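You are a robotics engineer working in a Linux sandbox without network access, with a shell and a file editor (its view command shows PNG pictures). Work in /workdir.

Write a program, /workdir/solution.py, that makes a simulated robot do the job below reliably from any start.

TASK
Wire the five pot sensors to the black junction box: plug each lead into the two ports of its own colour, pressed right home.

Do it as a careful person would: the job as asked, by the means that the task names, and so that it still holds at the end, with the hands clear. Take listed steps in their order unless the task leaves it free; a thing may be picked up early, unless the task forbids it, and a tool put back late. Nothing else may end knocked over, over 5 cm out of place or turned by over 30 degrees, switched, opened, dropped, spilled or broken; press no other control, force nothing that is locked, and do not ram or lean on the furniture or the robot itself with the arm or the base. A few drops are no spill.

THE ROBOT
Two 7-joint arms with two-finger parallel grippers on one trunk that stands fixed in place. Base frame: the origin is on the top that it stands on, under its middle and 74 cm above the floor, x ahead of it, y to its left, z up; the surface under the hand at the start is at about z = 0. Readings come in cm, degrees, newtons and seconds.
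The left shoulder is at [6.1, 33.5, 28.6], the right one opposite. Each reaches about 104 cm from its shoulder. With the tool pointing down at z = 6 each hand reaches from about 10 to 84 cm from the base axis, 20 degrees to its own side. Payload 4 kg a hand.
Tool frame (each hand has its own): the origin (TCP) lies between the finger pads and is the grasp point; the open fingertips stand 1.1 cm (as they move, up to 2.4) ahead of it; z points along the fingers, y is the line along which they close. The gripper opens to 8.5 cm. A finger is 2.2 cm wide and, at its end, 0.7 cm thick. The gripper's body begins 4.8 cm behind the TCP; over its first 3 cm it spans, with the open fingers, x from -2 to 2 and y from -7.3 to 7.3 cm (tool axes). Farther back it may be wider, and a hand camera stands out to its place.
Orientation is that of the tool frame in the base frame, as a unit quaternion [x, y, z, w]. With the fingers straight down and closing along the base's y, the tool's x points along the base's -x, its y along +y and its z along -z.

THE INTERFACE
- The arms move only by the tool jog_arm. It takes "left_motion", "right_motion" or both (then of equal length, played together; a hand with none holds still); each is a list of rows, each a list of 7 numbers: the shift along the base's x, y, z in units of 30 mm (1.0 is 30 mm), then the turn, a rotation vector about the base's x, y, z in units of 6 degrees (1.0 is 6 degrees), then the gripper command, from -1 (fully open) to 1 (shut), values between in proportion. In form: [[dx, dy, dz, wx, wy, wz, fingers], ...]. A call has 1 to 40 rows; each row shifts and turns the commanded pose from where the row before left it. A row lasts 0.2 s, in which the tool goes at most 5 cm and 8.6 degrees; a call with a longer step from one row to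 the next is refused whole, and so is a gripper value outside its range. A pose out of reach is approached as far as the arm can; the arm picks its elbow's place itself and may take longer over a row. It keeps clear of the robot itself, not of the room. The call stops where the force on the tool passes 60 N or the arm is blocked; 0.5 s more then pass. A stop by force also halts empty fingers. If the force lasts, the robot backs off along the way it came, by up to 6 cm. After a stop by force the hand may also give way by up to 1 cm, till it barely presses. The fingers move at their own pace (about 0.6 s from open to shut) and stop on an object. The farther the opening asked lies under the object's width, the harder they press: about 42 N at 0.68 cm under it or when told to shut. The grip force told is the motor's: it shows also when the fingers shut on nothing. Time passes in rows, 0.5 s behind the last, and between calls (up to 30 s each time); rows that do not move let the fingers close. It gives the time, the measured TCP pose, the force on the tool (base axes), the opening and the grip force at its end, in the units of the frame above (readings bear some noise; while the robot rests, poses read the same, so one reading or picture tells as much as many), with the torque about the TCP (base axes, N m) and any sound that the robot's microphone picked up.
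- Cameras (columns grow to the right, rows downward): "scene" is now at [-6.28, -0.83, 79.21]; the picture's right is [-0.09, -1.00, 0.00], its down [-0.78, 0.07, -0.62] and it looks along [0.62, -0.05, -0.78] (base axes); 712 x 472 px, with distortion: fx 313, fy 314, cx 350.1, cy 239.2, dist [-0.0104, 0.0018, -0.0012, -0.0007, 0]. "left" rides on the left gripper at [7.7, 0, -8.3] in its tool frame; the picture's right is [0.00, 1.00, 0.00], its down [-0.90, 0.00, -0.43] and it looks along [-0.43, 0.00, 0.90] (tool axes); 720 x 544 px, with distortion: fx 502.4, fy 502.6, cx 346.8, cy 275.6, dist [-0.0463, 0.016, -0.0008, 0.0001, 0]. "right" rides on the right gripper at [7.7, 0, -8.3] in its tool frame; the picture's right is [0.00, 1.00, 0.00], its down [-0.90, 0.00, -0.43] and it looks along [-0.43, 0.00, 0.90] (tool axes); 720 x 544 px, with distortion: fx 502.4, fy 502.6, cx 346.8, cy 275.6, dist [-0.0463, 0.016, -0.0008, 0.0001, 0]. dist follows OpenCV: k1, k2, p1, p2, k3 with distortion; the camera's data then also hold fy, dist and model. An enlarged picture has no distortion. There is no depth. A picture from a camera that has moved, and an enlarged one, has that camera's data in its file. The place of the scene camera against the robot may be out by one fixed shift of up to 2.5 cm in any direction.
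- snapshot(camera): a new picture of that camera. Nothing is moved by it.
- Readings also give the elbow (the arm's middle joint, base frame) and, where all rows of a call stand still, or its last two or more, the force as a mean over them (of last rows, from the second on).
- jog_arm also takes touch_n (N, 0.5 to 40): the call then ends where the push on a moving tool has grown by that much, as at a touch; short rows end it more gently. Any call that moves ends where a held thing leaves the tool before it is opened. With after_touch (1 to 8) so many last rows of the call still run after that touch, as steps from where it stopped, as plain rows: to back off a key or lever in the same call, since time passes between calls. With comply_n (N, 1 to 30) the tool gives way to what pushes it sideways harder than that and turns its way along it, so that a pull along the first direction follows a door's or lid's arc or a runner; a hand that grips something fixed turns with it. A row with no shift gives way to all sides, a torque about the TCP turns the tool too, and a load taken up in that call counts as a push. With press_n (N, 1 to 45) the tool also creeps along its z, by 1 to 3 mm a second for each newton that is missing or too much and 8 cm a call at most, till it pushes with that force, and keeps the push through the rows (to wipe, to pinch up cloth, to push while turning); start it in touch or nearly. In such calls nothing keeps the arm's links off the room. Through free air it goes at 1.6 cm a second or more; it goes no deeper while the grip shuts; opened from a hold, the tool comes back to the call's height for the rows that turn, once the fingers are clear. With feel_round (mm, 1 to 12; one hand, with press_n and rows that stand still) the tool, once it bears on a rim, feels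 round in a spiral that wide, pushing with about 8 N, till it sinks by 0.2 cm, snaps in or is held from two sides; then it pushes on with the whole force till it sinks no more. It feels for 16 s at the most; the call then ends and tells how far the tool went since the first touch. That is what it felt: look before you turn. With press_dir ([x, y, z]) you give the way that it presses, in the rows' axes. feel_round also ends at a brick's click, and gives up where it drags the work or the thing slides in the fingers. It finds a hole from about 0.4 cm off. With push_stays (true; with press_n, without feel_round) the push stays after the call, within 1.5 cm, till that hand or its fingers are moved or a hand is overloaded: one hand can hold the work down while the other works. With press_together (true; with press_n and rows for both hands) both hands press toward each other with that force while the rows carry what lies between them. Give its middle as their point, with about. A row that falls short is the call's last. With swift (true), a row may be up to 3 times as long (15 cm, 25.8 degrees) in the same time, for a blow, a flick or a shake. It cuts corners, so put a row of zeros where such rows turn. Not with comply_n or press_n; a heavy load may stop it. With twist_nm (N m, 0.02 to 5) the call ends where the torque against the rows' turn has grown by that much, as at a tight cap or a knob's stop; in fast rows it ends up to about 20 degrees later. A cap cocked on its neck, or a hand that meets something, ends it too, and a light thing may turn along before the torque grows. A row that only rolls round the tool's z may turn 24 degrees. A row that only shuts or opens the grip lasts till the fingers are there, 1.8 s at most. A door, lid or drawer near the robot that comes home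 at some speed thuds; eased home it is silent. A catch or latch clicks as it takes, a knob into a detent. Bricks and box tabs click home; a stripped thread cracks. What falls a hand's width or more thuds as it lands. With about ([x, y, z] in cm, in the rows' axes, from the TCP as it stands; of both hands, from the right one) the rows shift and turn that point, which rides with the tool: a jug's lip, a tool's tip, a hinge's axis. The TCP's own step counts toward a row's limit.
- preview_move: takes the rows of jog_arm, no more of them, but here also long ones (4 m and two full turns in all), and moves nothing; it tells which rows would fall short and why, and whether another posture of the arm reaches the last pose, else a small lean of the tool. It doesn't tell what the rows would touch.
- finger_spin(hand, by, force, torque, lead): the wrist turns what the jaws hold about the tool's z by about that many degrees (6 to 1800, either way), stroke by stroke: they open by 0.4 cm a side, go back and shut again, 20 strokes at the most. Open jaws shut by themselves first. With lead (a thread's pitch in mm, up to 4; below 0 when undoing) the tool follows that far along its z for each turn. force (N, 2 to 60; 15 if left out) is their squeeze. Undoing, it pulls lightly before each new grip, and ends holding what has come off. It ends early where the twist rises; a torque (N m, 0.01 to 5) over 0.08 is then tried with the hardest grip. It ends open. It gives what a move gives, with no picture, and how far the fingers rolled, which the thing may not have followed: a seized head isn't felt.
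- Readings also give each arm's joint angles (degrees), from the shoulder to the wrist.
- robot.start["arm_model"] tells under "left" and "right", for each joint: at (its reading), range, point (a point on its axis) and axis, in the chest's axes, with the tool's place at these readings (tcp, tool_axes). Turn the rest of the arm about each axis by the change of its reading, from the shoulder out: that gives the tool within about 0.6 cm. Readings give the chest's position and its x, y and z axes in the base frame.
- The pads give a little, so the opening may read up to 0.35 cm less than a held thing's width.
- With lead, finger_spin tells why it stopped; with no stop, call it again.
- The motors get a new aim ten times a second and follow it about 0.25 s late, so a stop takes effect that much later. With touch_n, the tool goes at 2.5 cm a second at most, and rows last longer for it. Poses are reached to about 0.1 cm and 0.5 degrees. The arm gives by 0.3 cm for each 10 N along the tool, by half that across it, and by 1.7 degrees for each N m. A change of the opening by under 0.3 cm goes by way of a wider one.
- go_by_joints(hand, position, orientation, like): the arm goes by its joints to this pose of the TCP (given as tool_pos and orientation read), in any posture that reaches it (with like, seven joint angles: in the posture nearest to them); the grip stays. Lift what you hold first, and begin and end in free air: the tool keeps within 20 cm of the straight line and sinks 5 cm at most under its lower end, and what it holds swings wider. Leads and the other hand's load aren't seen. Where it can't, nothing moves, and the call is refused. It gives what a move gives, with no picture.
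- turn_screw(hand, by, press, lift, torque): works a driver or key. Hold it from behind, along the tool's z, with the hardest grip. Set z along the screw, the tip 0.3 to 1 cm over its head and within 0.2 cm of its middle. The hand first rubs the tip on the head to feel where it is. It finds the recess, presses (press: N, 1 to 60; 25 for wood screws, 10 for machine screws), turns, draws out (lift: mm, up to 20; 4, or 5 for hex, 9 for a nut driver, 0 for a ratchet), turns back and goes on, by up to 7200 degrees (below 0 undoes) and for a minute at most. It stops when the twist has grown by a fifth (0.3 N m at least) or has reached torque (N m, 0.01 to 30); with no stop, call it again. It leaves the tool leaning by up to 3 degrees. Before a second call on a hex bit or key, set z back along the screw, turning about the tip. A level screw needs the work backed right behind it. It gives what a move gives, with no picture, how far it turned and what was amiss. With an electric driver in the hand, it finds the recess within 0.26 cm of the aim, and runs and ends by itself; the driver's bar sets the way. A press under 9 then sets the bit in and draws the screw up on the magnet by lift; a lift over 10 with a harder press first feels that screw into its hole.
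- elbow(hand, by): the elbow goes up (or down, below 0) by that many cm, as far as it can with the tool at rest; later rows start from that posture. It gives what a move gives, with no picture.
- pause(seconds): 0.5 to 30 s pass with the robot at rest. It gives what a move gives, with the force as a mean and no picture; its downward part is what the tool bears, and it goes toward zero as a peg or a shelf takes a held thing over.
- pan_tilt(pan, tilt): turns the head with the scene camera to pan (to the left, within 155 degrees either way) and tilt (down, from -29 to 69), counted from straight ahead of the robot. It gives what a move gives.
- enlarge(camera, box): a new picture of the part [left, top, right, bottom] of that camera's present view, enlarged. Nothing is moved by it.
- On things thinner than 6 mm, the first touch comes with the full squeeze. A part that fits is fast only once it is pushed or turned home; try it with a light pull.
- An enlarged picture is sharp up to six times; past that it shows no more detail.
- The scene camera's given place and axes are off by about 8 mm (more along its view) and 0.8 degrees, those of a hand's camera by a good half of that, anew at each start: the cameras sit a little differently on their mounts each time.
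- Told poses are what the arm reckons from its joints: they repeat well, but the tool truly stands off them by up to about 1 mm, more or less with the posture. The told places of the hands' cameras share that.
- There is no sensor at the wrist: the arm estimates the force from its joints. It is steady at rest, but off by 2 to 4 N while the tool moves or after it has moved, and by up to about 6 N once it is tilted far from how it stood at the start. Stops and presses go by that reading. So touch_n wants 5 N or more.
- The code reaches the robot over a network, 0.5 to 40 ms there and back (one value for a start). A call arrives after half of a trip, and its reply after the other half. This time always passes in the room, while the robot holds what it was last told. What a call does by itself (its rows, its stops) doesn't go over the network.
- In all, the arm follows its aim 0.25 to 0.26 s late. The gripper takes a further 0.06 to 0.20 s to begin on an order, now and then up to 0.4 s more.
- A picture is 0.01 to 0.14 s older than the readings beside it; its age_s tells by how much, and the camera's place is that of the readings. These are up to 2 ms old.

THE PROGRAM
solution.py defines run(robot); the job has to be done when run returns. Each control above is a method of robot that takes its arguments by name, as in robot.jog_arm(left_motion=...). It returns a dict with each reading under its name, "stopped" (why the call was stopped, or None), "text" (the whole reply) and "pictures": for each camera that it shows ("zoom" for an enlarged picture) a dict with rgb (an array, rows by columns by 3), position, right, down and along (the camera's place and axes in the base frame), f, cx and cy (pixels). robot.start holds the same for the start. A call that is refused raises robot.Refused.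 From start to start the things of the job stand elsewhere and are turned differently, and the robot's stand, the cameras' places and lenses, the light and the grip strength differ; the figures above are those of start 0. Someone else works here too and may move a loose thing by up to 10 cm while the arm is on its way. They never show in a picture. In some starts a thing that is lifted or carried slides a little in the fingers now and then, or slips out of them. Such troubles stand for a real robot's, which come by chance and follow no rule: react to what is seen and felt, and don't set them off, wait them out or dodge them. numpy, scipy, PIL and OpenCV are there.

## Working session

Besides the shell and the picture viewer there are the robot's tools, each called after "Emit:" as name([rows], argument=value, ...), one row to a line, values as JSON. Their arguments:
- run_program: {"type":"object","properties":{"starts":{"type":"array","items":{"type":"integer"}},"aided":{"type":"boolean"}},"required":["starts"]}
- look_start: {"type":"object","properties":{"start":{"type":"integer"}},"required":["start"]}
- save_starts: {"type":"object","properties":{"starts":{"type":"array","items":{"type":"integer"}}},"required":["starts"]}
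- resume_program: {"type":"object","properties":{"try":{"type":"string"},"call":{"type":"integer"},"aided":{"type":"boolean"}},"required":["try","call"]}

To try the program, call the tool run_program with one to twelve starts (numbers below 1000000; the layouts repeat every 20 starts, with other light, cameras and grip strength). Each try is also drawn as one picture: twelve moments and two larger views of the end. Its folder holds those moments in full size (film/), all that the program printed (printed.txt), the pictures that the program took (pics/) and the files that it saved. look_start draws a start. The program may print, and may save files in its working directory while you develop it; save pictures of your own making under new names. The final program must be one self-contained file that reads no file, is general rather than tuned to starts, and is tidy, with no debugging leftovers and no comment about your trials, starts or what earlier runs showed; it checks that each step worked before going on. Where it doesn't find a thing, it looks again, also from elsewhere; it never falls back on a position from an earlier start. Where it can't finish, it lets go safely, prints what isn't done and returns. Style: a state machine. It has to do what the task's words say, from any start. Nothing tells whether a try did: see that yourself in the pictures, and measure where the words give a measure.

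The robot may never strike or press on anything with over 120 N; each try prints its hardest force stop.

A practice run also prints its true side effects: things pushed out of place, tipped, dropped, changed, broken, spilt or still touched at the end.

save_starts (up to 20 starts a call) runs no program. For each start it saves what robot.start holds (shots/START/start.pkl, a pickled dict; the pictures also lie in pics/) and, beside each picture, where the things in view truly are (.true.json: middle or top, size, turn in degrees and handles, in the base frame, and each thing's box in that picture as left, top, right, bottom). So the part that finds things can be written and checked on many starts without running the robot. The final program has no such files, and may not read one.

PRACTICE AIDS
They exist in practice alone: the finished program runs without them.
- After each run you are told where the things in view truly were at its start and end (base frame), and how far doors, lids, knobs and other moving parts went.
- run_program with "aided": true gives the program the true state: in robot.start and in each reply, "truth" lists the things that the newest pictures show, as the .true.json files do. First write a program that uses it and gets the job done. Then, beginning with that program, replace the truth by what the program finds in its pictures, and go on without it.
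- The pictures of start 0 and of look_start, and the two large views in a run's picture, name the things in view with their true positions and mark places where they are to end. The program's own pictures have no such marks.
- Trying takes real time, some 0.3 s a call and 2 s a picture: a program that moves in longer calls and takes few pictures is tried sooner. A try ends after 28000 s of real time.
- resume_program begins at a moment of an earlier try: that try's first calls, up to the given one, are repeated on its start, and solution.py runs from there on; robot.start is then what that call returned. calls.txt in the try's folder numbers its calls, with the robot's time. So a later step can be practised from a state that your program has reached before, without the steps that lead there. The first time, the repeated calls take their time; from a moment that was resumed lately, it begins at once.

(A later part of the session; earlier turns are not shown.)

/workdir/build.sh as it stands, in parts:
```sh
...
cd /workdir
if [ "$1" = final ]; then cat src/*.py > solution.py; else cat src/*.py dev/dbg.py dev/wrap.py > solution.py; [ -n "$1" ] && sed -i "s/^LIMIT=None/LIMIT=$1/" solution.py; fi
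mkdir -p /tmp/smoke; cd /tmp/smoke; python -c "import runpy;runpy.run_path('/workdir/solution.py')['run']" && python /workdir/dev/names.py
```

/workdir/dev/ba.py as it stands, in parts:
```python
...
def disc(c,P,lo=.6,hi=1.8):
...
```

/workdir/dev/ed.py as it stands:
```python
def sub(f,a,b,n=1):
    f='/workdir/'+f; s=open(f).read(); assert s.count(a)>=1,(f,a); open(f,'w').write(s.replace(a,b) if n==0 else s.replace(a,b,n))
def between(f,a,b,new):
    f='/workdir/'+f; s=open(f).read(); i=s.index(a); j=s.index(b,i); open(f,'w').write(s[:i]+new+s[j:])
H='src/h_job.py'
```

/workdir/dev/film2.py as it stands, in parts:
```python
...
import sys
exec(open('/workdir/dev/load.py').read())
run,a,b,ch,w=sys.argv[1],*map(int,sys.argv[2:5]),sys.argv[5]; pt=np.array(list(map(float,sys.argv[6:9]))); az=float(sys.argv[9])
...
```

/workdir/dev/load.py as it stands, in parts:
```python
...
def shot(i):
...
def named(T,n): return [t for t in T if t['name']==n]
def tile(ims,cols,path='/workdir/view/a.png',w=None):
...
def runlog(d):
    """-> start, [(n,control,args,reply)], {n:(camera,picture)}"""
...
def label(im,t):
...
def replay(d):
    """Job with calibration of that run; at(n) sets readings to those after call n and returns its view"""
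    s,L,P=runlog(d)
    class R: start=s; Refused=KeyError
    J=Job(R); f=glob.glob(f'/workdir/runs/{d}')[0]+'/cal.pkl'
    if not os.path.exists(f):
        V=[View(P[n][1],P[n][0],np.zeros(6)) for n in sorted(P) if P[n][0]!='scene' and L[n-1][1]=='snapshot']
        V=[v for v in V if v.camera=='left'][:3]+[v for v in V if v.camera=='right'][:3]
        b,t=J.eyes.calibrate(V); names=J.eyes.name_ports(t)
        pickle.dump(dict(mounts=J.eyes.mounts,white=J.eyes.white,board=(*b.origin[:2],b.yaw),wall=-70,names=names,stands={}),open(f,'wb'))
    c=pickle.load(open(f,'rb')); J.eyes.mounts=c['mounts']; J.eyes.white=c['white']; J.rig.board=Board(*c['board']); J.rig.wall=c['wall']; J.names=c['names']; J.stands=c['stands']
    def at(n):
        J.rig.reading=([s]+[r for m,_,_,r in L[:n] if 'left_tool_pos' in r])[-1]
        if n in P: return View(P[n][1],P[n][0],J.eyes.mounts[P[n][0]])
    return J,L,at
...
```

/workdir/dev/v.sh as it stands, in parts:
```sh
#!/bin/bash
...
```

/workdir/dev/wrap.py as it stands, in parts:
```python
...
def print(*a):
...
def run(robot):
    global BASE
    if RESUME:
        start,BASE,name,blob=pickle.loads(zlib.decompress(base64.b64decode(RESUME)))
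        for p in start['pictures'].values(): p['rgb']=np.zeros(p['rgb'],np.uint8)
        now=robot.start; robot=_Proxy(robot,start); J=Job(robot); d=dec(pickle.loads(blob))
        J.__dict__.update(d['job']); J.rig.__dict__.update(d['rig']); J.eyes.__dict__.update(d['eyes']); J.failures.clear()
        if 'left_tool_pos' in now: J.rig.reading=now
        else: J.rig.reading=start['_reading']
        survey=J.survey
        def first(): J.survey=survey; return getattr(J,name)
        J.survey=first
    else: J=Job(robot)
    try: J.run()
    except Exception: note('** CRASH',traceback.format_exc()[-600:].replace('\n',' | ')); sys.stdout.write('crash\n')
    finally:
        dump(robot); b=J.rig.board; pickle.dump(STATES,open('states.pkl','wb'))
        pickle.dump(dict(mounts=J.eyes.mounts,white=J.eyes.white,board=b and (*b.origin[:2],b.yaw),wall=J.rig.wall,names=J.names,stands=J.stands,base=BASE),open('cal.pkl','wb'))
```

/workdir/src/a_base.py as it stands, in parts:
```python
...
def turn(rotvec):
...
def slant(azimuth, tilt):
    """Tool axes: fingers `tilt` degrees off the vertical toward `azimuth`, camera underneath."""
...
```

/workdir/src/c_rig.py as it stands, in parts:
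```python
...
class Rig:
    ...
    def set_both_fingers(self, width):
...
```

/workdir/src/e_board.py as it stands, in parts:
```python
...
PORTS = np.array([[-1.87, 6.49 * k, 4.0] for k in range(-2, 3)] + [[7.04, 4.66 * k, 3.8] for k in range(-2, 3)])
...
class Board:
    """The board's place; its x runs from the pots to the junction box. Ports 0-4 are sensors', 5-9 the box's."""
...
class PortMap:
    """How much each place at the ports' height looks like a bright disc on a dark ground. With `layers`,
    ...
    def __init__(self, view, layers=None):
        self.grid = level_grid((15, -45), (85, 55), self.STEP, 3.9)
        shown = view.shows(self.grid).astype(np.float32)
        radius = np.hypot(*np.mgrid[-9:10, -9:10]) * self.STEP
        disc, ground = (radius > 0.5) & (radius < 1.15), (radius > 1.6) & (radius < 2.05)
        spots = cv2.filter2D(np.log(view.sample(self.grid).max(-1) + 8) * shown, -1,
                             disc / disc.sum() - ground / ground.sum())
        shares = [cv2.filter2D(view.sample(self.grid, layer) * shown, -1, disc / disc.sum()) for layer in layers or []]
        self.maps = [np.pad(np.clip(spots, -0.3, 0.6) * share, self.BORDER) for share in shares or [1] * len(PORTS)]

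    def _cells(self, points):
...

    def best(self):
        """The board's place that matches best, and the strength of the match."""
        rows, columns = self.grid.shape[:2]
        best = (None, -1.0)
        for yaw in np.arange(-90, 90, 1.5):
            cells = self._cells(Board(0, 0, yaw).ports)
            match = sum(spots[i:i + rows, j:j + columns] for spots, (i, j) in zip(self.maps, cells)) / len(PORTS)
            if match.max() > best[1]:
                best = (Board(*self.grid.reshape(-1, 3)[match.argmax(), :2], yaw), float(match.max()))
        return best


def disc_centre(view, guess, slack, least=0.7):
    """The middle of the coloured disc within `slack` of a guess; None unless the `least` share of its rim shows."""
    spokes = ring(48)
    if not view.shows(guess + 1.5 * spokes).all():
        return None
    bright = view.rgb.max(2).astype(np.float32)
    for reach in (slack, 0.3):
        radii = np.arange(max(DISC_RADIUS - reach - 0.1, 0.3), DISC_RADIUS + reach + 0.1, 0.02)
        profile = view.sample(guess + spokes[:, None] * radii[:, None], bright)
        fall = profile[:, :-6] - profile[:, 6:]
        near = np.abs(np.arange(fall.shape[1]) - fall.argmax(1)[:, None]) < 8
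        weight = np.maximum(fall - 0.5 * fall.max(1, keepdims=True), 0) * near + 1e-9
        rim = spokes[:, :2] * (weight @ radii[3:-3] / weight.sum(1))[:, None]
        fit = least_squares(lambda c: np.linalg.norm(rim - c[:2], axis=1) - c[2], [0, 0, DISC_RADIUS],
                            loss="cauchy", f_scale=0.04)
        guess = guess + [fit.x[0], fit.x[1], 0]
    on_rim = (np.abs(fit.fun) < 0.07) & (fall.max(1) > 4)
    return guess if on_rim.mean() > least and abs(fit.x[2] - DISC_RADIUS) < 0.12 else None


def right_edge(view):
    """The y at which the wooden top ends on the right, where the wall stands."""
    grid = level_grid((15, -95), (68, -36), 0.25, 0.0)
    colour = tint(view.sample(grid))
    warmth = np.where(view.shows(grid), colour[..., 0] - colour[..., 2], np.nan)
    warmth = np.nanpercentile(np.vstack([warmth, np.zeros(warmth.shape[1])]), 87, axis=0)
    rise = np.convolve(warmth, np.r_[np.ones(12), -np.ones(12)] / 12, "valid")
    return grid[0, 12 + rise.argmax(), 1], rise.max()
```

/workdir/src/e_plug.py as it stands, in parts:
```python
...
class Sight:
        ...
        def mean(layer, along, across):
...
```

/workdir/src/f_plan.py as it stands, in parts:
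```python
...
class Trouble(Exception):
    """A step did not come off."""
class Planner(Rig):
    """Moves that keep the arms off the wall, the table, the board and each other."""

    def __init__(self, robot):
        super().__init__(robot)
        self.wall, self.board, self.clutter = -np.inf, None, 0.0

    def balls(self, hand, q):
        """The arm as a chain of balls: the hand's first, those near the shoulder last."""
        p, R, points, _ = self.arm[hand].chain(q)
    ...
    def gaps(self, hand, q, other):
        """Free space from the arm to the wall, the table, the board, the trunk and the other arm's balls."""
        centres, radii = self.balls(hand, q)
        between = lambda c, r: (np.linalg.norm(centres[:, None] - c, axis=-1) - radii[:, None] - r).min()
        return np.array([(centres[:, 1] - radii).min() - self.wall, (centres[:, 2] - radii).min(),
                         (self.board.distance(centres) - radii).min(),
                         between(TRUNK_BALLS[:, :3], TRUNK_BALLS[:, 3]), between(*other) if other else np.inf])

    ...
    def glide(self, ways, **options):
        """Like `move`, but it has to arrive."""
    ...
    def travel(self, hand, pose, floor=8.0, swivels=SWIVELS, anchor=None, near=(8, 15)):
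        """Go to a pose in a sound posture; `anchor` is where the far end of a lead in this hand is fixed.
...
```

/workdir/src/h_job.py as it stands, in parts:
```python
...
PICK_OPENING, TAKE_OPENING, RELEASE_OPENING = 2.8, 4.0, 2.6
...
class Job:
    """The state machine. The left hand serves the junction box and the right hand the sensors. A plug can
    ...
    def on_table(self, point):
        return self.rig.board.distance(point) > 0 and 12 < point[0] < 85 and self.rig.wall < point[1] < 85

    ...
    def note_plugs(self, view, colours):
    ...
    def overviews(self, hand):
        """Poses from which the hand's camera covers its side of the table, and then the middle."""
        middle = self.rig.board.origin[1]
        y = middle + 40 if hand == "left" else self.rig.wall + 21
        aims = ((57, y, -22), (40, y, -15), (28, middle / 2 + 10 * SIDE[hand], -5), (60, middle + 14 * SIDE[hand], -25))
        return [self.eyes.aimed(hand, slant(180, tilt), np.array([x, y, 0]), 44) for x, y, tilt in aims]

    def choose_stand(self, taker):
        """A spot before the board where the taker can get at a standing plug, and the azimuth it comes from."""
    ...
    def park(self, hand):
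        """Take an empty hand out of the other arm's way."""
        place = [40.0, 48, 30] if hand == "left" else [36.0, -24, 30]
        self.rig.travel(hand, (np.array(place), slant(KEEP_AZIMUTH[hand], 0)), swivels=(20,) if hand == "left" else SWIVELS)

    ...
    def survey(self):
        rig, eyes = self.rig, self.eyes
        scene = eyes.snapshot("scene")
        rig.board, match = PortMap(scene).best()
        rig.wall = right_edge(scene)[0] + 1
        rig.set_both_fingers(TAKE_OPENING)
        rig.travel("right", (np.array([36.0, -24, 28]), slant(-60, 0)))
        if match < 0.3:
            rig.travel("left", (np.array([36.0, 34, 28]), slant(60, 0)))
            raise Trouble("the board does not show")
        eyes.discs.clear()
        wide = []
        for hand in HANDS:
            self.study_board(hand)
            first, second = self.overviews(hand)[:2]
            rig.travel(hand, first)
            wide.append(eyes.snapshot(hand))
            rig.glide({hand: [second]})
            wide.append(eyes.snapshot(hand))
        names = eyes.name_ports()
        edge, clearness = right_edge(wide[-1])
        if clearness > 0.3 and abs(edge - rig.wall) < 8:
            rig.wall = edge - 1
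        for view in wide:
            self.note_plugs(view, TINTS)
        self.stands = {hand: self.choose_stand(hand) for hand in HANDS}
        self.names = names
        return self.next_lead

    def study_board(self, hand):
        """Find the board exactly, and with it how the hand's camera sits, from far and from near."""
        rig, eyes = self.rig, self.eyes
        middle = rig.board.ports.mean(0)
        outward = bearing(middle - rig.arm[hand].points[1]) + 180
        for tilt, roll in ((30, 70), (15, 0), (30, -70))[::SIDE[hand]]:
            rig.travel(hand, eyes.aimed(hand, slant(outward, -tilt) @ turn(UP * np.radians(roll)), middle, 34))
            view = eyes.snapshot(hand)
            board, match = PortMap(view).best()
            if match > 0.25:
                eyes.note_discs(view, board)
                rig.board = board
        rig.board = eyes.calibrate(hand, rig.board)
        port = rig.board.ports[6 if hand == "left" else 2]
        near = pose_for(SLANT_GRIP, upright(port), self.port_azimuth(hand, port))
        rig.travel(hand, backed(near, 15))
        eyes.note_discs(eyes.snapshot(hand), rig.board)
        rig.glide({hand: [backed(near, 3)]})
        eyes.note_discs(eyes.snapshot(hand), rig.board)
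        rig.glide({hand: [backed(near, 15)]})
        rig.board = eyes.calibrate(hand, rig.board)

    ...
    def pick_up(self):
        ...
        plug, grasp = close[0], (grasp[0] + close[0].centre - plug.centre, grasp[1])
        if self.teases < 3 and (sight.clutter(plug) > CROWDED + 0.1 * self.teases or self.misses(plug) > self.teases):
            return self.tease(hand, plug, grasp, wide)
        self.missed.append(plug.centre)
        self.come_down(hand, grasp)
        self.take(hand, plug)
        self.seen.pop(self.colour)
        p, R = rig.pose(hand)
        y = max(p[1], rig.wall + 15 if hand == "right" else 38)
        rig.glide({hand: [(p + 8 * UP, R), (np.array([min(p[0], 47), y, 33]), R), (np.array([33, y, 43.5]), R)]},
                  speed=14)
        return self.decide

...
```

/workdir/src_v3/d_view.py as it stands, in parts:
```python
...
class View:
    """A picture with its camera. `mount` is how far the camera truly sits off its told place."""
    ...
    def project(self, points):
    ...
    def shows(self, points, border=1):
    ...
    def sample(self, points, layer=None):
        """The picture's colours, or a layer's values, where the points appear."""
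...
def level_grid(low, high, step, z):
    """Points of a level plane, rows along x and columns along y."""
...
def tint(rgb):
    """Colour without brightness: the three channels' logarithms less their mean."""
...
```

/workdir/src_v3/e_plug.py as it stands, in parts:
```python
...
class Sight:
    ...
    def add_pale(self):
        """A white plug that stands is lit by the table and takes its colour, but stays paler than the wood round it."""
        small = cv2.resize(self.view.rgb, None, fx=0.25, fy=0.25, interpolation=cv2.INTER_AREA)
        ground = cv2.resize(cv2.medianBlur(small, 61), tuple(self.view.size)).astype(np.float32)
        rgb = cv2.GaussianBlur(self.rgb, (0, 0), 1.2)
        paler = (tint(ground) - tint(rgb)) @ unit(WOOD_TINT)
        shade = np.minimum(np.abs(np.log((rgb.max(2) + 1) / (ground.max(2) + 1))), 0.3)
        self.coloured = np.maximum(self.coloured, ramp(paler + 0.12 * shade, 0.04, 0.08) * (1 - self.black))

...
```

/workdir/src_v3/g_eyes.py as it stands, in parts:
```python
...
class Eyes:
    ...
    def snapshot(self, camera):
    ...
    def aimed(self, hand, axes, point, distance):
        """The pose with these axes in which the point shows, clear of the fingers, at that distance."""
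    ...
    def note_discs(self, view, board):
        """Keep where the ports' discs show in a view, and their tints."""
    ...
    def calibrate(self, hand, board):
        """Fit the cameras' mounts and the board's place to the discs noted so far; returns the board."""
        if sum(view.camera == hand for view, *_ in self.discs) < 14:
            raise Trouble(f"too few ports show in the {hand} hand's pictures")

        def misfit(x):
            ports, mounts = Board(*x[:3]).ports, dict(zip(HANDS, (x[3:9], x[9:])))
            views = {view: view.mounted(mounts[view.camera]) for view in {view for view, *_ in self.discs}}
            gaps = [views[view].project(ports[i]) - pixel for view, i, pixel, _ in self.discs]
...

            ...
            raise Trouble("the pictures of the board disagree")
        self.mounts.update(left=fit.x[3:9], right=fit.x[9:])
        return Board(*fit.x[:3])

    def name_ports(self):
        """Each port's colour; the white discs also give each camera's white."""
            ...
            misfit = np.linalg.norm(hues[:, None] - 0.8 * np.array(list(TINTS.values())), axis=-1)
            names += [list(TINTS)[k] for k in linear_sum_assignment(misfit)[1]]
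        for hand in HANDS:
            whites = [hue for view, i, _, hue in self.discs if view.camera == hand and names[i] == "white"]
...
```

```bash
cd /workdir/dev; python - <<'E' 2>&1 | grep -v Warn
from load import *
ims=[]
for r in ('021_start174','021_start160'):
    s,L,P=runlog(r)
    ns=[n for n in sorted(P) if P[n][0]=='left'][:3]
    print(r,'scene',[ (np.round(b.origin[:2],1),b.yaw,round(m,2)) for b,m in [PortMap(View(P[1][1],'scene',np.zeros(6))).best()]])
    for n in ns:
        v=View(P[n][1],'left',np.zeros(6)); b,m=PortMap(v).best(); im=v.rgb.copy()
        got=[disc_centre(v,p,0.7) is not None for p in b.ports]; print(n,b.origin,b.yaw,round(m,2),np.array(got)*1)
        for p in v.project(b.ports): cv2.circle(im,tuple(int(x) for x in p),3,(255,0,255),-1)
        ims.append(label(im,f"{r[-3:]} #{n}"))
tile(ims,3,w=620)
E
```

```text
021_start174 scene [(array([51.5, 13.5]), np.float64(13.5), 0.54)]
5 [43.25 20.75  0.  ] 12.0 0.51 [0 0 0 0 0 0 0 0 0 0]
7 [50.25 13.5   0.  ] 13.5 0.52 [1 1 1 1 0 1 1 1 1 1]
9 [52.5  21.25  0.  ] 49.5 0.46 [0 1 0 0 0 0 0 0 0 0]
021_start160 scene [(array([56.5,  5.2]), np.float64(4.5), 0.49)]
5 [41.5   9.75  0.  ] 6.0 0.52 [0 0 0 0 0 0 0 0 0 0]
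7 [43.75 24.    0.  ] -25.5 0.47 [0 0 0 0 0 0 0 0 0 0]
9 [54.    4.25  0.  ] 4.5 0.43 [0 1 1 1 1 1 1 1 1 1]
```

View /workdir/view/a.png

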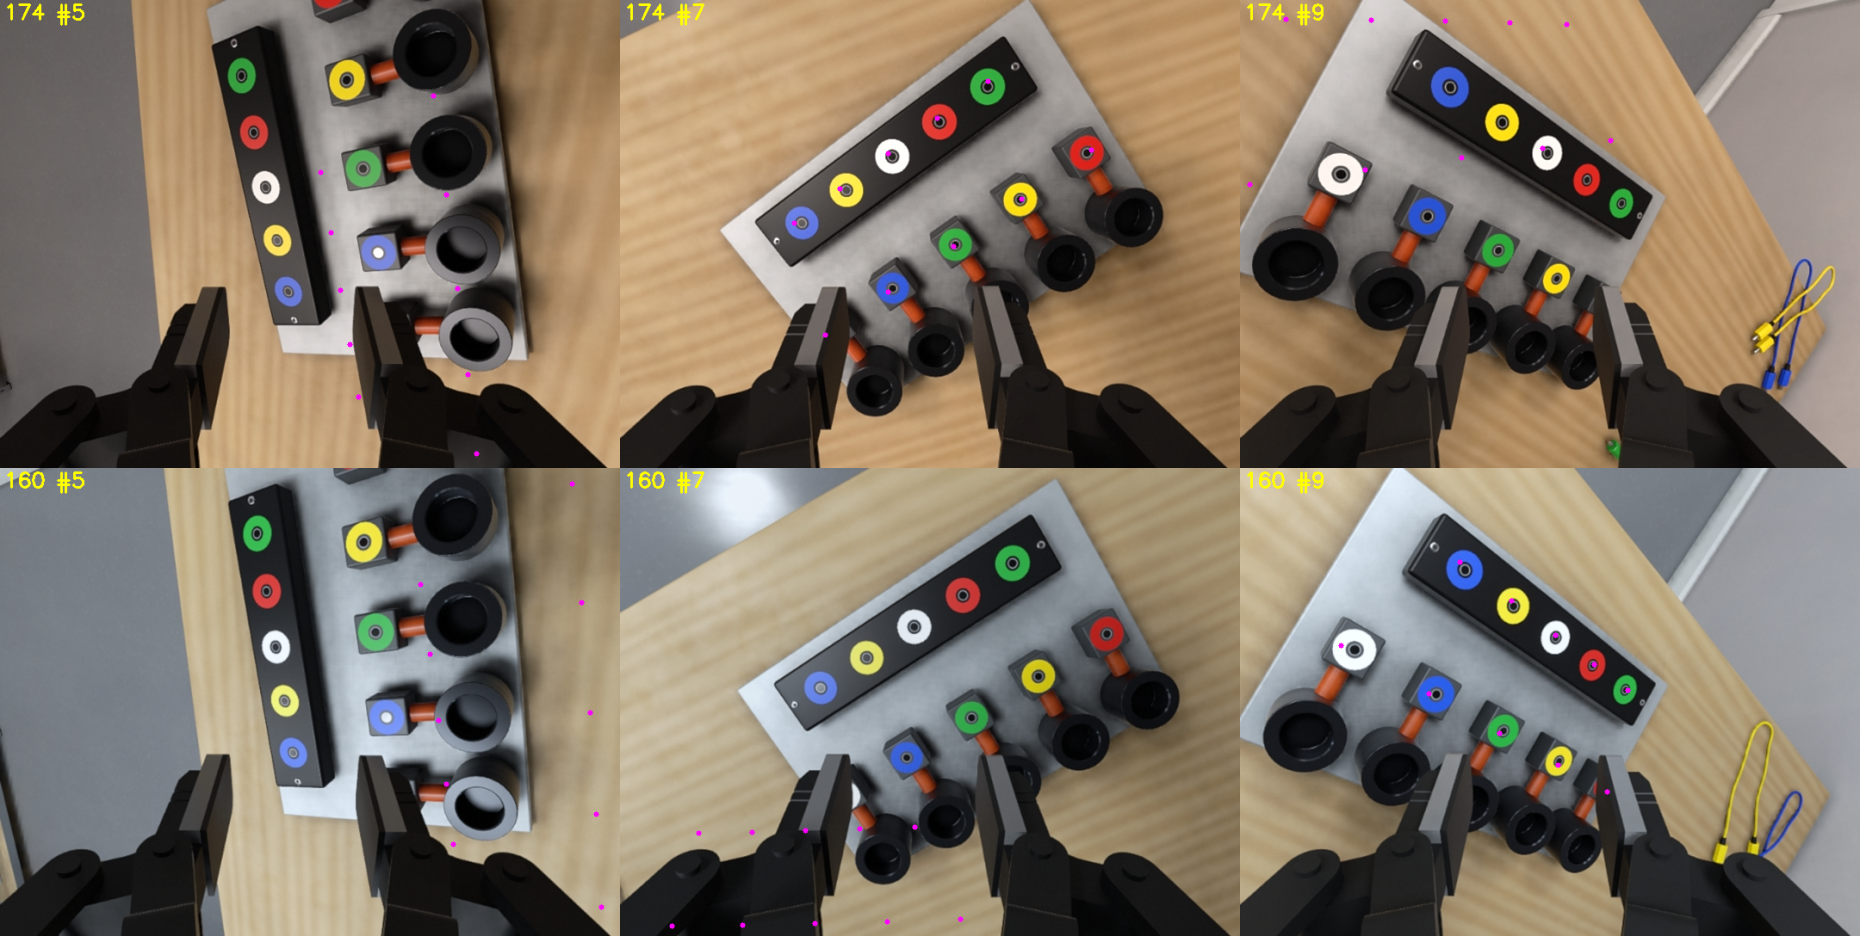

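```bash
cd /workdir/dev; cat > t16.py <<'E'
# survey pictures of logged runs: port map, calibration, naming, edges
from load import *
import warnings; warnings.simplefilter('ignore')
def one(r):
    s,L,P=runlog(r)
    class R: start=s; Refused=KeyError
    J=Job(R); T=[t for t in s.get('truth',[]) if t['name']=='sensor bar'] or [t for t in shot(int(r.split('start')[1])%20)[1] if t['name']=='sensor bar']
    B=Board(*T[0]['centre'][:2],T[0]['yaw']-90); out=[]
    ns=[n for n in sorted(P) if L[n-1][1]=='snapshot']; last=max(i for i,n in enumerate(ns) if P[n][0]=='scene' and n<60); ns=ns[last:]
    for h in ('scene','left','right'):
        for n in [n for n in ns if P[n][0]==h][:1 if h=='scene' else 3]:
            v=View(P[n][1],h,np.zeros(6)); b,m=PortMap(v).best(); e=np.linalg.norm(b.ports-B.ports,axis=1).max()
            out.append(f"{m:.2f}"+(f"!{e:.0f}" if e>(4.5 if h=='scene' else 1.8) else ''))
    return r[4:]+' '+' '.join(out)
if __name__=='__main__':
    from multiprocessing import Pool
    rs=[os.path.basename(d) for p in sys.argv[1:] for d in sorted(glob.glob(f'/workdir/runs/{p}*')) if os.path.exists(d+'/log.pkl')]
    for x in Pool(2).map(one,rs,1): print(x)
E
python t16.py 021 017 | grep '!' ; python - <<'E'
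from ed import *
sub('src/e_board.py','''        spots = cv2.filter2D(np.log(view.sample(self.grid).max(-1) + 8) * shown, -1,
                             disc / disc.sum() - ground / ground.sum())
        shares = [cv2.filter2D(view.sample(self.grid, layer) * shown, -1, disc / disc.sum()) for layer in layers or []]
''','''        bright = np.log(view.sample(self.grid).max(-1) + 8)
        spots = cv2.filter2D(bright, -1, disc / disc.sum() - ground / ground.sum())
        spots = np.minimum(spots, 2 * (cv2.erode(bright, disc.astype(np.uint8)) - cv2.filter2D(bright, -1, ground / ground.sum())))
        spots *= cv2.erode(shown, (radius < 2.05).astype(np.uint8))
        shares = [cv2.filter2D(view.sample(self.grid, layer), -1, disc / disc.sum()) for layer in layers or []]
''')
E
echo; python t16.py 021 017 015
```

```text
start160 0.49 0.51!14 0.47 0.43 0.56 0.60 0.60
start170 0.52 0.50 0.59 0.58 0.47!16 0.58 0.60
start173 0.54 0.54 0.60 0.57 0.52!22 0.59 0.60
start174 0.54 0.51!10 0.50 0.47!16
start140 0.54 0.49!6 0.56 0.57 0.49!7 0.58 0.52
start142 0.52!5 0.48!11 0.59 0.60 0.52 0.60 0.59
start147 0.55 0.44!18 0.44 0.53 0.46 0.57 0.54

start160 0.45 0.21!4 0.18!33 0.20!4 0.24!6 0.15!3 0.32
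start162 0.46 0.31 0.35 0.39 0.27 0.29 0.30
start163 0.32 0.36 0.31 0.25 0.24 0.18 0.35
start166 0.49 0.30 0.49 0.40 0.23!6 0.19!3 0.28
start167 0.47 0.24 0.20 0.20!3 0.26!4 0.14!3 0.14!29
start170 0.42 0.31 0.32 0.21 0.34 0.42 0.40
start171 0.52 0.27 0.23 0.20!3 0.26!4 0.19!14 0.28
start172 0.46 0.24 0.18 0.20 0.36 0.26 0.27
start173 0.45 0.21!4 0.27 0.24!4 0.30 0.32 0.32
start174 0.49 0.18!23 0.13!25 0.21!4
start140 0.52 0.24 0.17 0.20 0.25!4 0.17!4 0.15!5
start142 0.48!5 0.31 0.43 0.38 0.23 0.28 0.33
start143 0.47 0.31 0.37 0.22 0.37 0.42 0.48
start146 0.51 0.21 0.31 0.28 0.22 0.26 0.44
start147 0.53 0.16!8 0.13!37 0.18!5 0.27!8 0.18!4 0.15!4
start150 0.39 0.41 0.20 0.32 0.24 0.17!4 0.15!36
start151 0.45 0.19 0.31 0.38 0.46 0.48 0.33
start154 0.44 0.19 0.31 0.31 0.22 0.23 0.14!32
start122 0.08!29 0.13!26 0.17 0.17!5 0.13!21 0.09!39 0.36
start123 0.17!7 0.10!9 0.12!32 0.10!57 0.31 0.15!7 0.42
start126 0.08!16 0.20 0.31 0.15!65 0.30 0.20!6 0.46
start127 0.06!17 0.17 0.09!53 0.08!38 0.16!32 0.10!31 0.50
start130 0.12!11
start131 0.32 0.13!19 0.16!20 0.11!31 0.27
start134 0.07!19 0.09!20 0.12!39 0.07!15 0.12!18 0.12!68
```

```bash
cd /workdir/dev; python - <<'E'
from ed import *
between('src/e_board.py','''        bright = np.log(view.sample(self.grid)''','''        spots *= cv2.erode''','''        spots = cv2.filter2D(np.log(view.sample(self.grid).max(-1) + 8), -1, disc / disc.sum() - ground / ground.sum())
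''')
E
python t16.py 021 017 020; python - <<'E' 2>&1 | tail -3
from load import *
ms=[]
for i in range(40):
    s,T=shot(i); b,m=PortMap(View(s['pictures']['scene'],'scene',np.zeros(6))).best(); t=named(T,'sensor bar')[0]
    ms.append((round(m,2),round(np.linalg.norm(b.ports-Board(*t['centre'][:2],t['yaw']-90).ports,axis=1).max(),1)))
print('match min',min(ms),'err max',max(e for m,e in ms))
E
```

```text
start160 0.49 0.44!6 0.47 0.43 0.51 0.60 0.60
start162 0.51 0.50 0.58 0.60 0.52 0.56 0.60
start163 0.57 0.54 0.59 0.54 0.47 0.59 0.59
start166 0.55 0.53 0.59 0.60 0.54 0.60 0.60
start167 0.51 0.50 0.58 0.57 0.47 0.54 0.54
start170 0.52 0.50 0.59 0.58 0.49 0.58 0.60
start171 0.56 0.54 0.59 0.58 0.53 0.58 0.60
start172 0.57 0.54 0.60 0.58 0.52 0.53 0.60
start173 0.54 0.54 0.60 0.57 0.52 0.59 0.60
start174 0.54 0.46 0.50 0.46
start140 0.54 0.48 0.56 0.57 0.47 0.58 0.52
start142 0.52!5 0.46!6 0.59 0.60 0.47 0.60 0.59
start143 0.57 0.54 0.60 0.60 0.47 0.60 0.60
start146 0.55 0.50 0.50 0.55 0.53 0.60 0.60
start147 0.55 0.44 0.44 0.53 0.49 0.57 0.54
start150 0.52 0.53 0.57 0.60 0.48 0.58 0.57
start151 0.54 0.47 0.60 0.60 0.54 0.60 0.60
start154 0.55 0.45 0.53 0.54 0.47 0.60 0.57
start162 0.51 0.50 0.57 0.60 0.52 0.56 0.60
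start171 0.56 0.54 0.59 0.58 0.53 0.58 0.60
match min (0.49, np.float64(1.7)) err max 5.2
```

```bash
cd /workdir/dev; python - <<'E'
from ed import *
between('src/e_board.py','''    def best(self):''','''def disc_centre''','''    def best(self, near=None):
        """The board's place that matches best, if need be near a given one, and the strength of the match."""
        rows, columns = self.grid.shape[:2]
        allowed = 1 if near is None else np.linalg.norm((self.grid - near.origin)[..., :2], axis=-1) < 2.5
        best = (near, 0.0)
        for yaw in np.arange(-90, 90, 1.5) if near is None else near.yaw + np.arange(-4.5, 5, 1.5):
            cells = self._cells(Board(0, 0, yaw).ports)
            match = allowed * sum(spots[i:i + rows, j:j + columns] for spots, (i, j) in zip(self.maps, cells)) / len(PORTS)
            if match.max() >= best[1]:
                best = (Board(*self.grid.reshape(-1, 3)[match.argmax(), :2], yaw), float(match.max()))
        return best


''')
s=open('/workdir/src/e_board.py').read(); i=s.index('def right_edge')
open('/workdir/src/e_board.py','w').write(s[:i]+'''def table_edge(view, side):
    """The y at which the wooden top ends on that side, and how clearly it shows."""
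    grid = level_grid((15, 36), (68, 95), 0.25, 0.0) * [1, side, 1]
    colour = tint(view.sample(grid))
    warmth, shown = colour[..., 0] - colour[..., 2], view.shows(grid)
    fall = np.clip(warmth[:, :-8] - warmth[:, 8:], -0.5, 0.5) * (shown[:, :-8] & shown[:, 8:])
    fall = np.convolve(fall.mean(0), np.ones(8) / 8, "same")
    return grid[0, 4 + fall.argmax(), 1], fall.max()
''')
E
cat > t17.py <<'E'
from load import *
import warnings; warnings.simplefilter('ignore')
for p in sys.argv[1:]:
  for d in sorted(glob.glob(f'/workdir/runs/{p}*')):
    r=os.path.basename(d)
    try: J,L,at=replay(r)
    except Exception as e: continue
    if not J.names: continue
    ns=[n for n,c,k,_ in L if c=='snapshot' and n<50]; last=max(i for i,n in enumerate(ns) if L[n-1][2]['camera']=='scene'); ns=ns[last:]
    l=[n for n in ns if L[n-1][2]['camera']=='left'][5:7]; rr=[n for n in ns if L[n-1][2]['camera']=='right'][5:7]
    f=lambda n,s:'%.1f(%.2f)'%table_edge(at(n),s)
    print(r[4:],'by %.1f'%J.rig.board.origin[1],'L',f(ns[0],1),*[f(n,1) for n in l],'R',f(ns[0],-1),*[f(n,-1) for n in rr],'old wall',J.rig.wall)
E
python t17.py 021 017; python - <<'E' 2>&1 | tail -5
from load import *
o=[]
for i in range(40):
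    s,T=shot(i); v=View(s['pictures']['scene'],'scene',np.zeros(6)); y,c=table_edge(v,-1); o.append('%d:%.0f(%.2f)'%(i,y-named(T,'sensor bar')[0]['centre'][1],c))
print(' '.join(o))
E
```

```text
start160 by 4.0 L 66.2(0.17) 65.0(0.20) 65.0(0.28) R -55.2(0.29) -58.2(0.29) -58.2(0.35) old wall -59.25
start162 by 16.9 L 74.8(0.23) 75.2(0.25) 75.2(0.34) R -49.2(0.36) -48.2(0.30) -48.2(0.36) old wall -49.0
start163 by 5.4 L 64.2(0.20) 65.5(0.19) 65.5(0.26) R -58.2(0.34) -58.0(0.27) -58.2(0.34) old wall -59.0
start166 by -0.9 L 61.5(0.32) 60.2(0.27) 60.2(0.33) R -62.5(0.39) -63.2(0.32) -63.2(0.39) old wall -64.0
start167 by 10.0 L 70.8(0.21) 70.2(0.19) 70.2(0.25) R -53.2(0.36) -53.2(0.28) -53.2(0.35) old wall -54.0
start170 by 13.2 L 74.2(0.22) 70.2(0.20) 70.2(0.26) R -53.0(0.35) -53.5(0.29) -53.5(0.35) old wall -54.25
start171 by -2.6 L 55.5(0.27) 55.5(0.22) 55.2(0.29) R -60.0(0.15) -68.2(0.28) -68.2(0.36) old wall -69.0
start172 by -3.2 L 55.2(0.28) 55.2(0.20) 55.2(0.26) R -68.8(0.30) -68.2(0.28) -68.2(0.33) old wall -69.0
start173 by 0.4 L 61.0(0.18) 60.2(0.22) 60.2(0.29) R -60.2(0.36) -63.2(0.24) -63.2(0.35) old wall -64.0
start140 by 4.0 L 65.5(0.25) 65.2(0.23) 65.2(0.30) R -59.0(0.38) -58.2(0.29) -58.2(0.35) old wall -59.0
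start142 by 17.2 L 79.2(0.16) 75.5(0.21) 75.2(0.27) R -47.8(0.31) -48.0(0.29) -48.2(0.34) old wall -49.0
start143 by 5.3 L 63.2(0.20) 65.5(0.25) 65.5(0.32) R -58.5(0.35) -58.0(0.30) -58.2(0.34) old wall -59.0
start146 by -0.7 L 60.8(0.25) 60.5(0.25) 60.5(0.33) R -55.0(0.16) -63.2(0.30) -63.2(0.37) old wall -64.0
start147 by 10.0 L 71.2(0.23) 70.2(0.21) 70.2(0.27) R -52.8(0.36) -53.2(0.25) -53.2(0.34) old wall -54.0
start150 by 11.2 L 71.2(0.22) 70.2(0.26) 70.2(0.33) R -51.8(0.36) -53.2(0.28) -53.2(0.36) old wall -54.0
start151 by -2.5 L 58.2(0.25) 55.2(0.23) 55.2(0.30) R -69.0(0.30) -68.2(0.31) -68.2(0.35) old wall -69.0
start154 by 12.3 L 78.8(0.17) 75.2(0.20) 75.2(0.28) R -46.5(0.34) -48.2(0.30) -48.2(0.35) old wall -49.0
0:-66(0.32) 1:-61(0.33) 2:-60(0.35) 3:-62(0.36) 4:-66(0.33) 5:-65(0.34) 6:-61(0.38) 7:-64(0.35) 8:-63(0.38) 9:-60(0.38) 10:-62(0.32) 11:-67(0.33) 12:-61(0.33) 13:-66(0.10) 14:-60(0.33) 15:-63(0.35) 16:-50(0.13) 17:-64(0.20) 18:-60(0.36) 19:-62(0.35) 20:-62(0.32) 21:-50(0.14) 22:-65(0.38) 23:-65(0.39) 24:-68(0.34) 25:-64(0.34) 26:-63(0.37) 27:-62(0.36) 28:-59(0.39) 29:-59(0.31) 30:-63(0.34) 31:-66(0.34) 32:-50(0.19) 33:-66(0.37) 34:-63(0.34) 35:-63(0.38) 36:-53(0.17) 37:-62(0.27) 38:-63(0.32) 39:-65(0.37)
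```

```bash
cd /workdir/dev; python - <<'E'
from ed import *
P='src/f_plan.py'
sub(P,"self.wall, self.board, self.clutter = -np.inf, None, 0.0","self.walls, self.board, self.clutter = {}, None, 0.0")
sub(P,"return np.array([(centres[:, 1] - radii).min() - self.wall, (centres","return np.array([(SIDE[hand] * (self.walls[hand] - centres[:, 1]) - radii).min(), (centres")
sub(P,"Free space from the arm to the wall,","Free space from the arm to the wall on its side,")
sub(P,"keep the arms off the wall, the table","keep the arms off the walls beside the table, the table")
sub(H,"self.rig.wall < point[1] < 85","self.rig.walls[\"right\"] < point[1] < self.rig.walls[\"left\"]")
sub(H,'''        y = middle + 40 if hand == "left" else self.rig.wall + 21
''','''        y = middle + 41 * SIDE[hand]
''')
sub(H,'''        place = [40.0, 48, 30] if hand''','''        place = [40.0, min(48, self.rig.walls["left"] - 17), 30] if hand''')
sub(H,'''y = max(p[1], rig.wall + 15 if hand == "right" else 38)''','''y = np.clip(p[1] if hand == "right" else max(p[1], 38), rig.walls["right"] + 15, rig.walls["left"] - 15)''')
between(H,'''        scene = eyes.snapshot("scene")''','''        self.stands = {hand: self.choose_stand(hand) for hand in HANDS}
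        self.names = names''','''        rig.board, match = PortMap(eyes.snapshot("scene")).best()
        rig.walls = {hand: SIDE[hand] * max(SIDE[hand] * rig.board.origin[1] + 58, 43) for hand in HANDS}
        rig.set_both_fingers(TAKE_OPENING)
        rig.travel("right", (np.array([36.0, -24, 28]), slant(-60, 0)))
        if match < 0.3:
            rig.travel("left", (np.array([36.0, 34, 28]), slant(60, 0)))
            raise Trouble("the board does not show")
        eyes.discs.clear()
        wide = []
        for hand in HANDS:
            self.study_board(hand)
            first, second = self.overviews(hand)[:2]
            rig.travel(hand, first)
            wide.append(eyes.snapshot(hand))
            rig.glide({hand: [second]})
            wide.append(eyes.snapshot(hand))
            edge, clearness = table_edge(wide[-1], SIDE[hand])
            if clearness > 0.15:
                rig.walls[hand] = edge + SIDE[hand]
        names = eyes.name_ports()
        for view in wide:
            self.note_plugs(view, TINTS)
''')
between(H,'''        for tilt, roll in ((30, 70), (15, 0)''','''        rig.board = eyes.calibrate(hand, rig.board)''','''        views = []
        for tilt, roll in ((30, 70), (15, 0), (30, -70))[::SIDE[hand]]:
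            axes = slant(outward, -tilt) @ turn(UP * np.radians(roll))
            rig.travel(hand, eyes.aimed(hand, axes, middle, 35 + 2 * self.troubles[None]))
            views.append(eyes.snapshot(hand))
        maps = [PortMap(view) for view in views]
        rig.board, match = max((ports.best() for ports in maps), key=lambda found: found[1])
        if match < 0.3:
            raise Trouble(f"the board does not show to the {hand} hand")
        for view, ports in zip(views, maps):
            eyes.note_discs(view, ports.best(rig.board)[0])
''')
G='src/g_eyes.py'
sub(G,'''        self.mounts.update(left=fit.x[3:9], right=fit.x[9:])
''','''        self.mounts.update(left=fit.x[3:9], right=fit.x[9:])
        gaps = np.linalg.norm(fit.fun[:-12].reshape(-1, 2), axis=1)
        self.discs = [disc for disc, gap in zip(self.discs, gaps) if gap < 12]
''')
sub(G,'''            names += [list(TINTS)[k] for k in linear_sum_assignment(misfit)[1]]
''','''            order = linear_sum_assignment(misfit)[1]
            if np.sum(order != misfit.argmin(1)) > 1:
                raise Trouble("the ports' colours are not clear")
            names += [list(TINTS)[k] for k in order]
''')
sub('dev/wrap.py',"wall=J.rig.wall","walls=J.rig.walls")
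sub('dev/load.py',"J.rig.wall=c['wall']","J.rig.walls=c.get('walls') or dict(right=c['wall'],left=c['wall']+125.5)")
E
cd ..; W=200 dev/v.sh 021_start170 | sed -n '/#2[6-9][0-9] /,/#44[0-9]/p' | grep -v "line_up\|sweep_port\|tip -0.9\|track_board\[\] -> False" | cut -c1-170 | head -50; cd dev; cat moved.py | head -20
```

```text
#263 standing_plug[left] -> Plug([30.02 -6.95 2.28],[ 0.1 -0.05 -0.99]) T [30.0,-6.9,2.3]t7 [28.3,-16.2,36.7]t94
#271 yellow hand_over
#282 standing_plug[right] -> Plug([31.41 17.39 2.3 ],[-0.01 -0.01 -1. ]) T [40.9,24.4,32.5]t36 [31.5,17.4,2.3]t3
#295 [-0.03,0.09,-0.69] | heard: snap 
#298 plug_lag[left,left,yellow] -> 0.04 T [57.5,16.9,5.1]t0 [35.0,4.6,15.8]t37
#299 heard: pop
#303 track_board[] -> True T [63.6,17.5,5.1]t0 [43.0,5.5,19.0]t2
#312 [-0.08,-0.01,-0.69] | heard: snap 
#315 plug_lag[right,right,yellow] -> 0.04 T [63.6,17.5,5.1]t0 [54.1,7.0,5.3]t0
#316 blue pick_up
#327 tease[right] -> pick_up T [58.3,-40.3,0.7]t90 [56.3,-42.9,0.8]t95
#327 blue pick_up
#334 blue hand_over
#346 standing_plug[left] -> Plug([29.81 -8.24 2.3 ],[ 0.02 0.06 -1. ]) T [28.2,-16.3,36.7]t90 [29.8,-8.2,2.3]t5
#354 blue hand_over
#365 standing_plug[right] -> Plug([31.26 18.43 2.27],[ 0.12 -0.1 -0.99]) T [31.3,18.4,2.3]t9 [40.8,24.3,32.3]t37
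#378 [-0.2,0.16,-0.68] | heard: snap 
#381 plug_lag[left,left,blue] -> 0.06 T [41.5,9.9,15.8]t35 [63.8,22.1,5.2]t2
#393 [-0.04,0.02,-0.69] | heard: snap 
#396 plug_lag[right,right,blue] -> 0.04 T [54.9,19.8,5.3]t0 [63.8,22.1,5.2]t2
#397 None inspect
#401 plug_lag[right,left,blue] -> -0.04 T [54.9,19.8,5.3]t0 [63.8,22.1,5.2]t2
#402 plug_lag[right,right,blue] -> 0.04 T [54.9,19.8,5.3]t0 [63.8,22.1,5.2]t2
#403 plug_lag[right,left,green] -> None T [62.7,3.7,5.1]t0 [54.5,13.4,5.3]t0
#404 plug_lag[right,right,green] -> 0.04 T [62.7,3.7,5.1]t0 [54.5,13.4,5.3]t0
#405 plug_lag[right,left,red] -> 0.02 T [63.0,8.3,5.1]t0 [53.7,0.6,5.3]t0
#406 plug_lag[right,right,red] -> 0.06 T [63.0,8.3,5.1]t0 [53.7,0.6,5.3]t0
#407 plug_lag[right,left,white] -> inf T [55.3,26.2,5.6]t3 [69.8,18.5,0.7]t89
#408 plug_lag[right,right,white] -> 0.44 T [55.3,26.2,5.6]t3 [69.8,18.5,0.7]t89
#409 plug_lag[right,left,yellow] -> 0.04 T [63.5,17.5,5.1]t0 [54.1,7.0,5.3]t0
#410 plug_lag[right,right,yellow] -> 0.04 T [63.5,17.5,5.1]t0 [54.1,7.0,5.3]t0
#414 plug_lag[left,left,green] -> 0.04 T [62.7,3.7,5.1]t0 [54.5,13.4,5.3]t0
#415 plug_lag[left,left,white] -> inf T [55.3,26.2,5.6]t3 [69.8,18.5,0.7]t89
#415 white regrip
#421 plug_lag[right,right,white] -> inf T [55.3,26.2,5.6]t3 [69.8,18.5,0.7]t89
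#422 white pick_up
#422 white search
#440 ** search raised Trouble: the lead is not to be seen
# which untouched things moved between looks
import sys,pickle,glob,numpy as np,re
for d in sorted(glob.glob(f'/workdir/runs/{sys.argv[1]}*/log.pkl')):
    s,L=pickle.load(open(d,'rb')); last={}; out=[]; touched={}; n=0
    for line in open(d[:-7]+'dbg.txt'):
        if line[0]=='#': n=int(line.split()[0][1:])
        m=re.match(r'== (\w+) hand_over',line)
        if m: touched.setdefault(m[1],n-2)
    for n,(c,k,r) in enumerate([(0,0,s)]+L):
        for t in r.get('truth') or []:
            nm=t['name']
            if nm.endswith('plug') or n>=touched.get(nm.split()[0],1e9): continue
            p=np.array(t['centre'])
            if nm in last and np.linalg.norm(p-last[nm][1])>1.5: out.append(f"{nm} #{last[nm][0]}-{n} {np.linalg.norm(p-last[nm][1]):.0f}cm")
            last[nm]=n,p
    print(d.split('/')[-2],touched,'|',out[:5])
```

```bash
cd /workdir; W=220 dev/v.sh 021_start170 295 303 | cut -c1-220; cd dev; python - <<'E' 2>&1 | grep -v Warn
from load import *
J,L,at=replay('021_start170')
for n in (286,289,290,298,302,303):
    T=L[n-1][3].get('truth')
    if T: print(n,L[n-1][1],[(t['name'],t['centre']) for t in T if t['name'] in('sensor bar','white plug','white lead')])
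ns=[n for n,c,k,r in L if c in('snapshot','enlarge') and 284<n<304]
tile([label(at(n).rgb.copy(),n) for n in ns],3,w=620); print(ns)
E
```

```text
#295 jog t=577.6 L[57.43,17.46,7.0] F[-2.4,-3.1,1.2] w1.4/38.8 J[15,50,30,98,-71,64,-42] !! the left tool went since the first touch: [-0.03,0.09,-0.69] | heard: snap | stopped in row 3 (left hand): it sank and bears aga
-- tip -0.97
== yellow let_go held={'left': 'Plug([0.65 0.   1.85],[ 0.57 -0.    0.82])','right': 'Plug([0.62 0.   1.9 ],[ 0.57 -0.    0.82])'}
#296 jog t=578.5 L[57.43,17.46,6.99] F[-2.0,-2.5,0.5] w2.67/0.1 J[15,50,30,98,-71,64,-42]
#297 jog t=579.9 L[56.96,20.25,10.9] F[-4.2,-6.0,-1.4] w2.64/0.1 J[13,46,32,98,-66,68,-45]
#298 enlarge 2.3s
-- plug_lag['left','left','yellow'] -> 0.04 TRUTH [57.5,16.9,5.1]t0 [35.0,4.6,15.8]t37
#299 jog t=582.9 L[53.3,15.81,27.17] F[-0.5,0.0,-2.3] w2.67/0.1 J[50,35,55,77,-28,82,-94] !! heard: pop
#300 gbj t=589.0 L[39.96,47.93,30.04] F[1.9,-1.2,-0.7] w2.67/0.0 J[-66,17,-55,96,14,75,-71]
== yellow carry_to_port held={'right': 'Plug([0.62 0.   1.9 ],[ 0.57 -0.    0.82])'}
#301 gbj t=592.5 R[42.3,5.65,22.01] F[4.3,-0.1,-0.1] w1.4/38.2 J[65,28,0,98,44,51,80]
#302 gbj t=593.3 R[42.33,5.61,20.92] F[3.3,0.1,0.4] w1.4/39.0 J[65,28,0,99,45,50,79]
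#303 snapshot 2.5s
-- track_board[] -> True TRUTH [63.6,17.5,5.1]t0 [43.0,5.5,19.0]t2
== yellow carry_to_port held={'right': 'Plug([0.62 0.   1.9 ],[ 0.57 -0.    0.82])'}
286 jog_arm [('white lead', [56.6, 20.4, 13.6]), ('white plug', [47.7, 23.8, 5.4]), ('white plug', [58.1, 12.4, 5.1]), ('sensor bar', [51.2, 11.3, 2.7])]
289 jog_arm [('white lead', [57.3, 20.8, 12.5]), ('white plug', [47.7, 23.8, 5.4]), ('white plug', [58.1, 12.4, 5.1]), ('sensor bar', [51.2, 11.3, 2.7])]
290 enlarge [('white lead', [57.3, 20.8, 12.5]), ('white plug', [47.7, 23.8, 5.4]), ('white plug', [58.1, 12.4, 5.1]), ('sensor bar', [51.2, 11.3, 2.7])]
298 enlarge [('white lead', [57.5, 22.4, 12.4]), ('white plug', [47.7, 23.8, 5.4]), ('white plug', [58.2, 12.6, 5.2]), ('sensor bar', [51.2, 11.3, 2.7])]
302 go_by_joints [('white lead', [63.8, 29.2, 5.1]), ('white plug', [55.4, 26.1, 5.6]), ('white plug', [69.8, 18.4, 0.7]), ('sensor bar', [56.3, 13.3, 2.7])]
303 snapshot [('white lead', [63.8, 29.2, 5.1]), ('white plug', [55.4, 26.1, 5.6]), ('white plug', [69.8, 18.4, 0.7]), ('sensor bar', [56.3, 13.3, 2.7])]
[288, 290, 298, 303]
```

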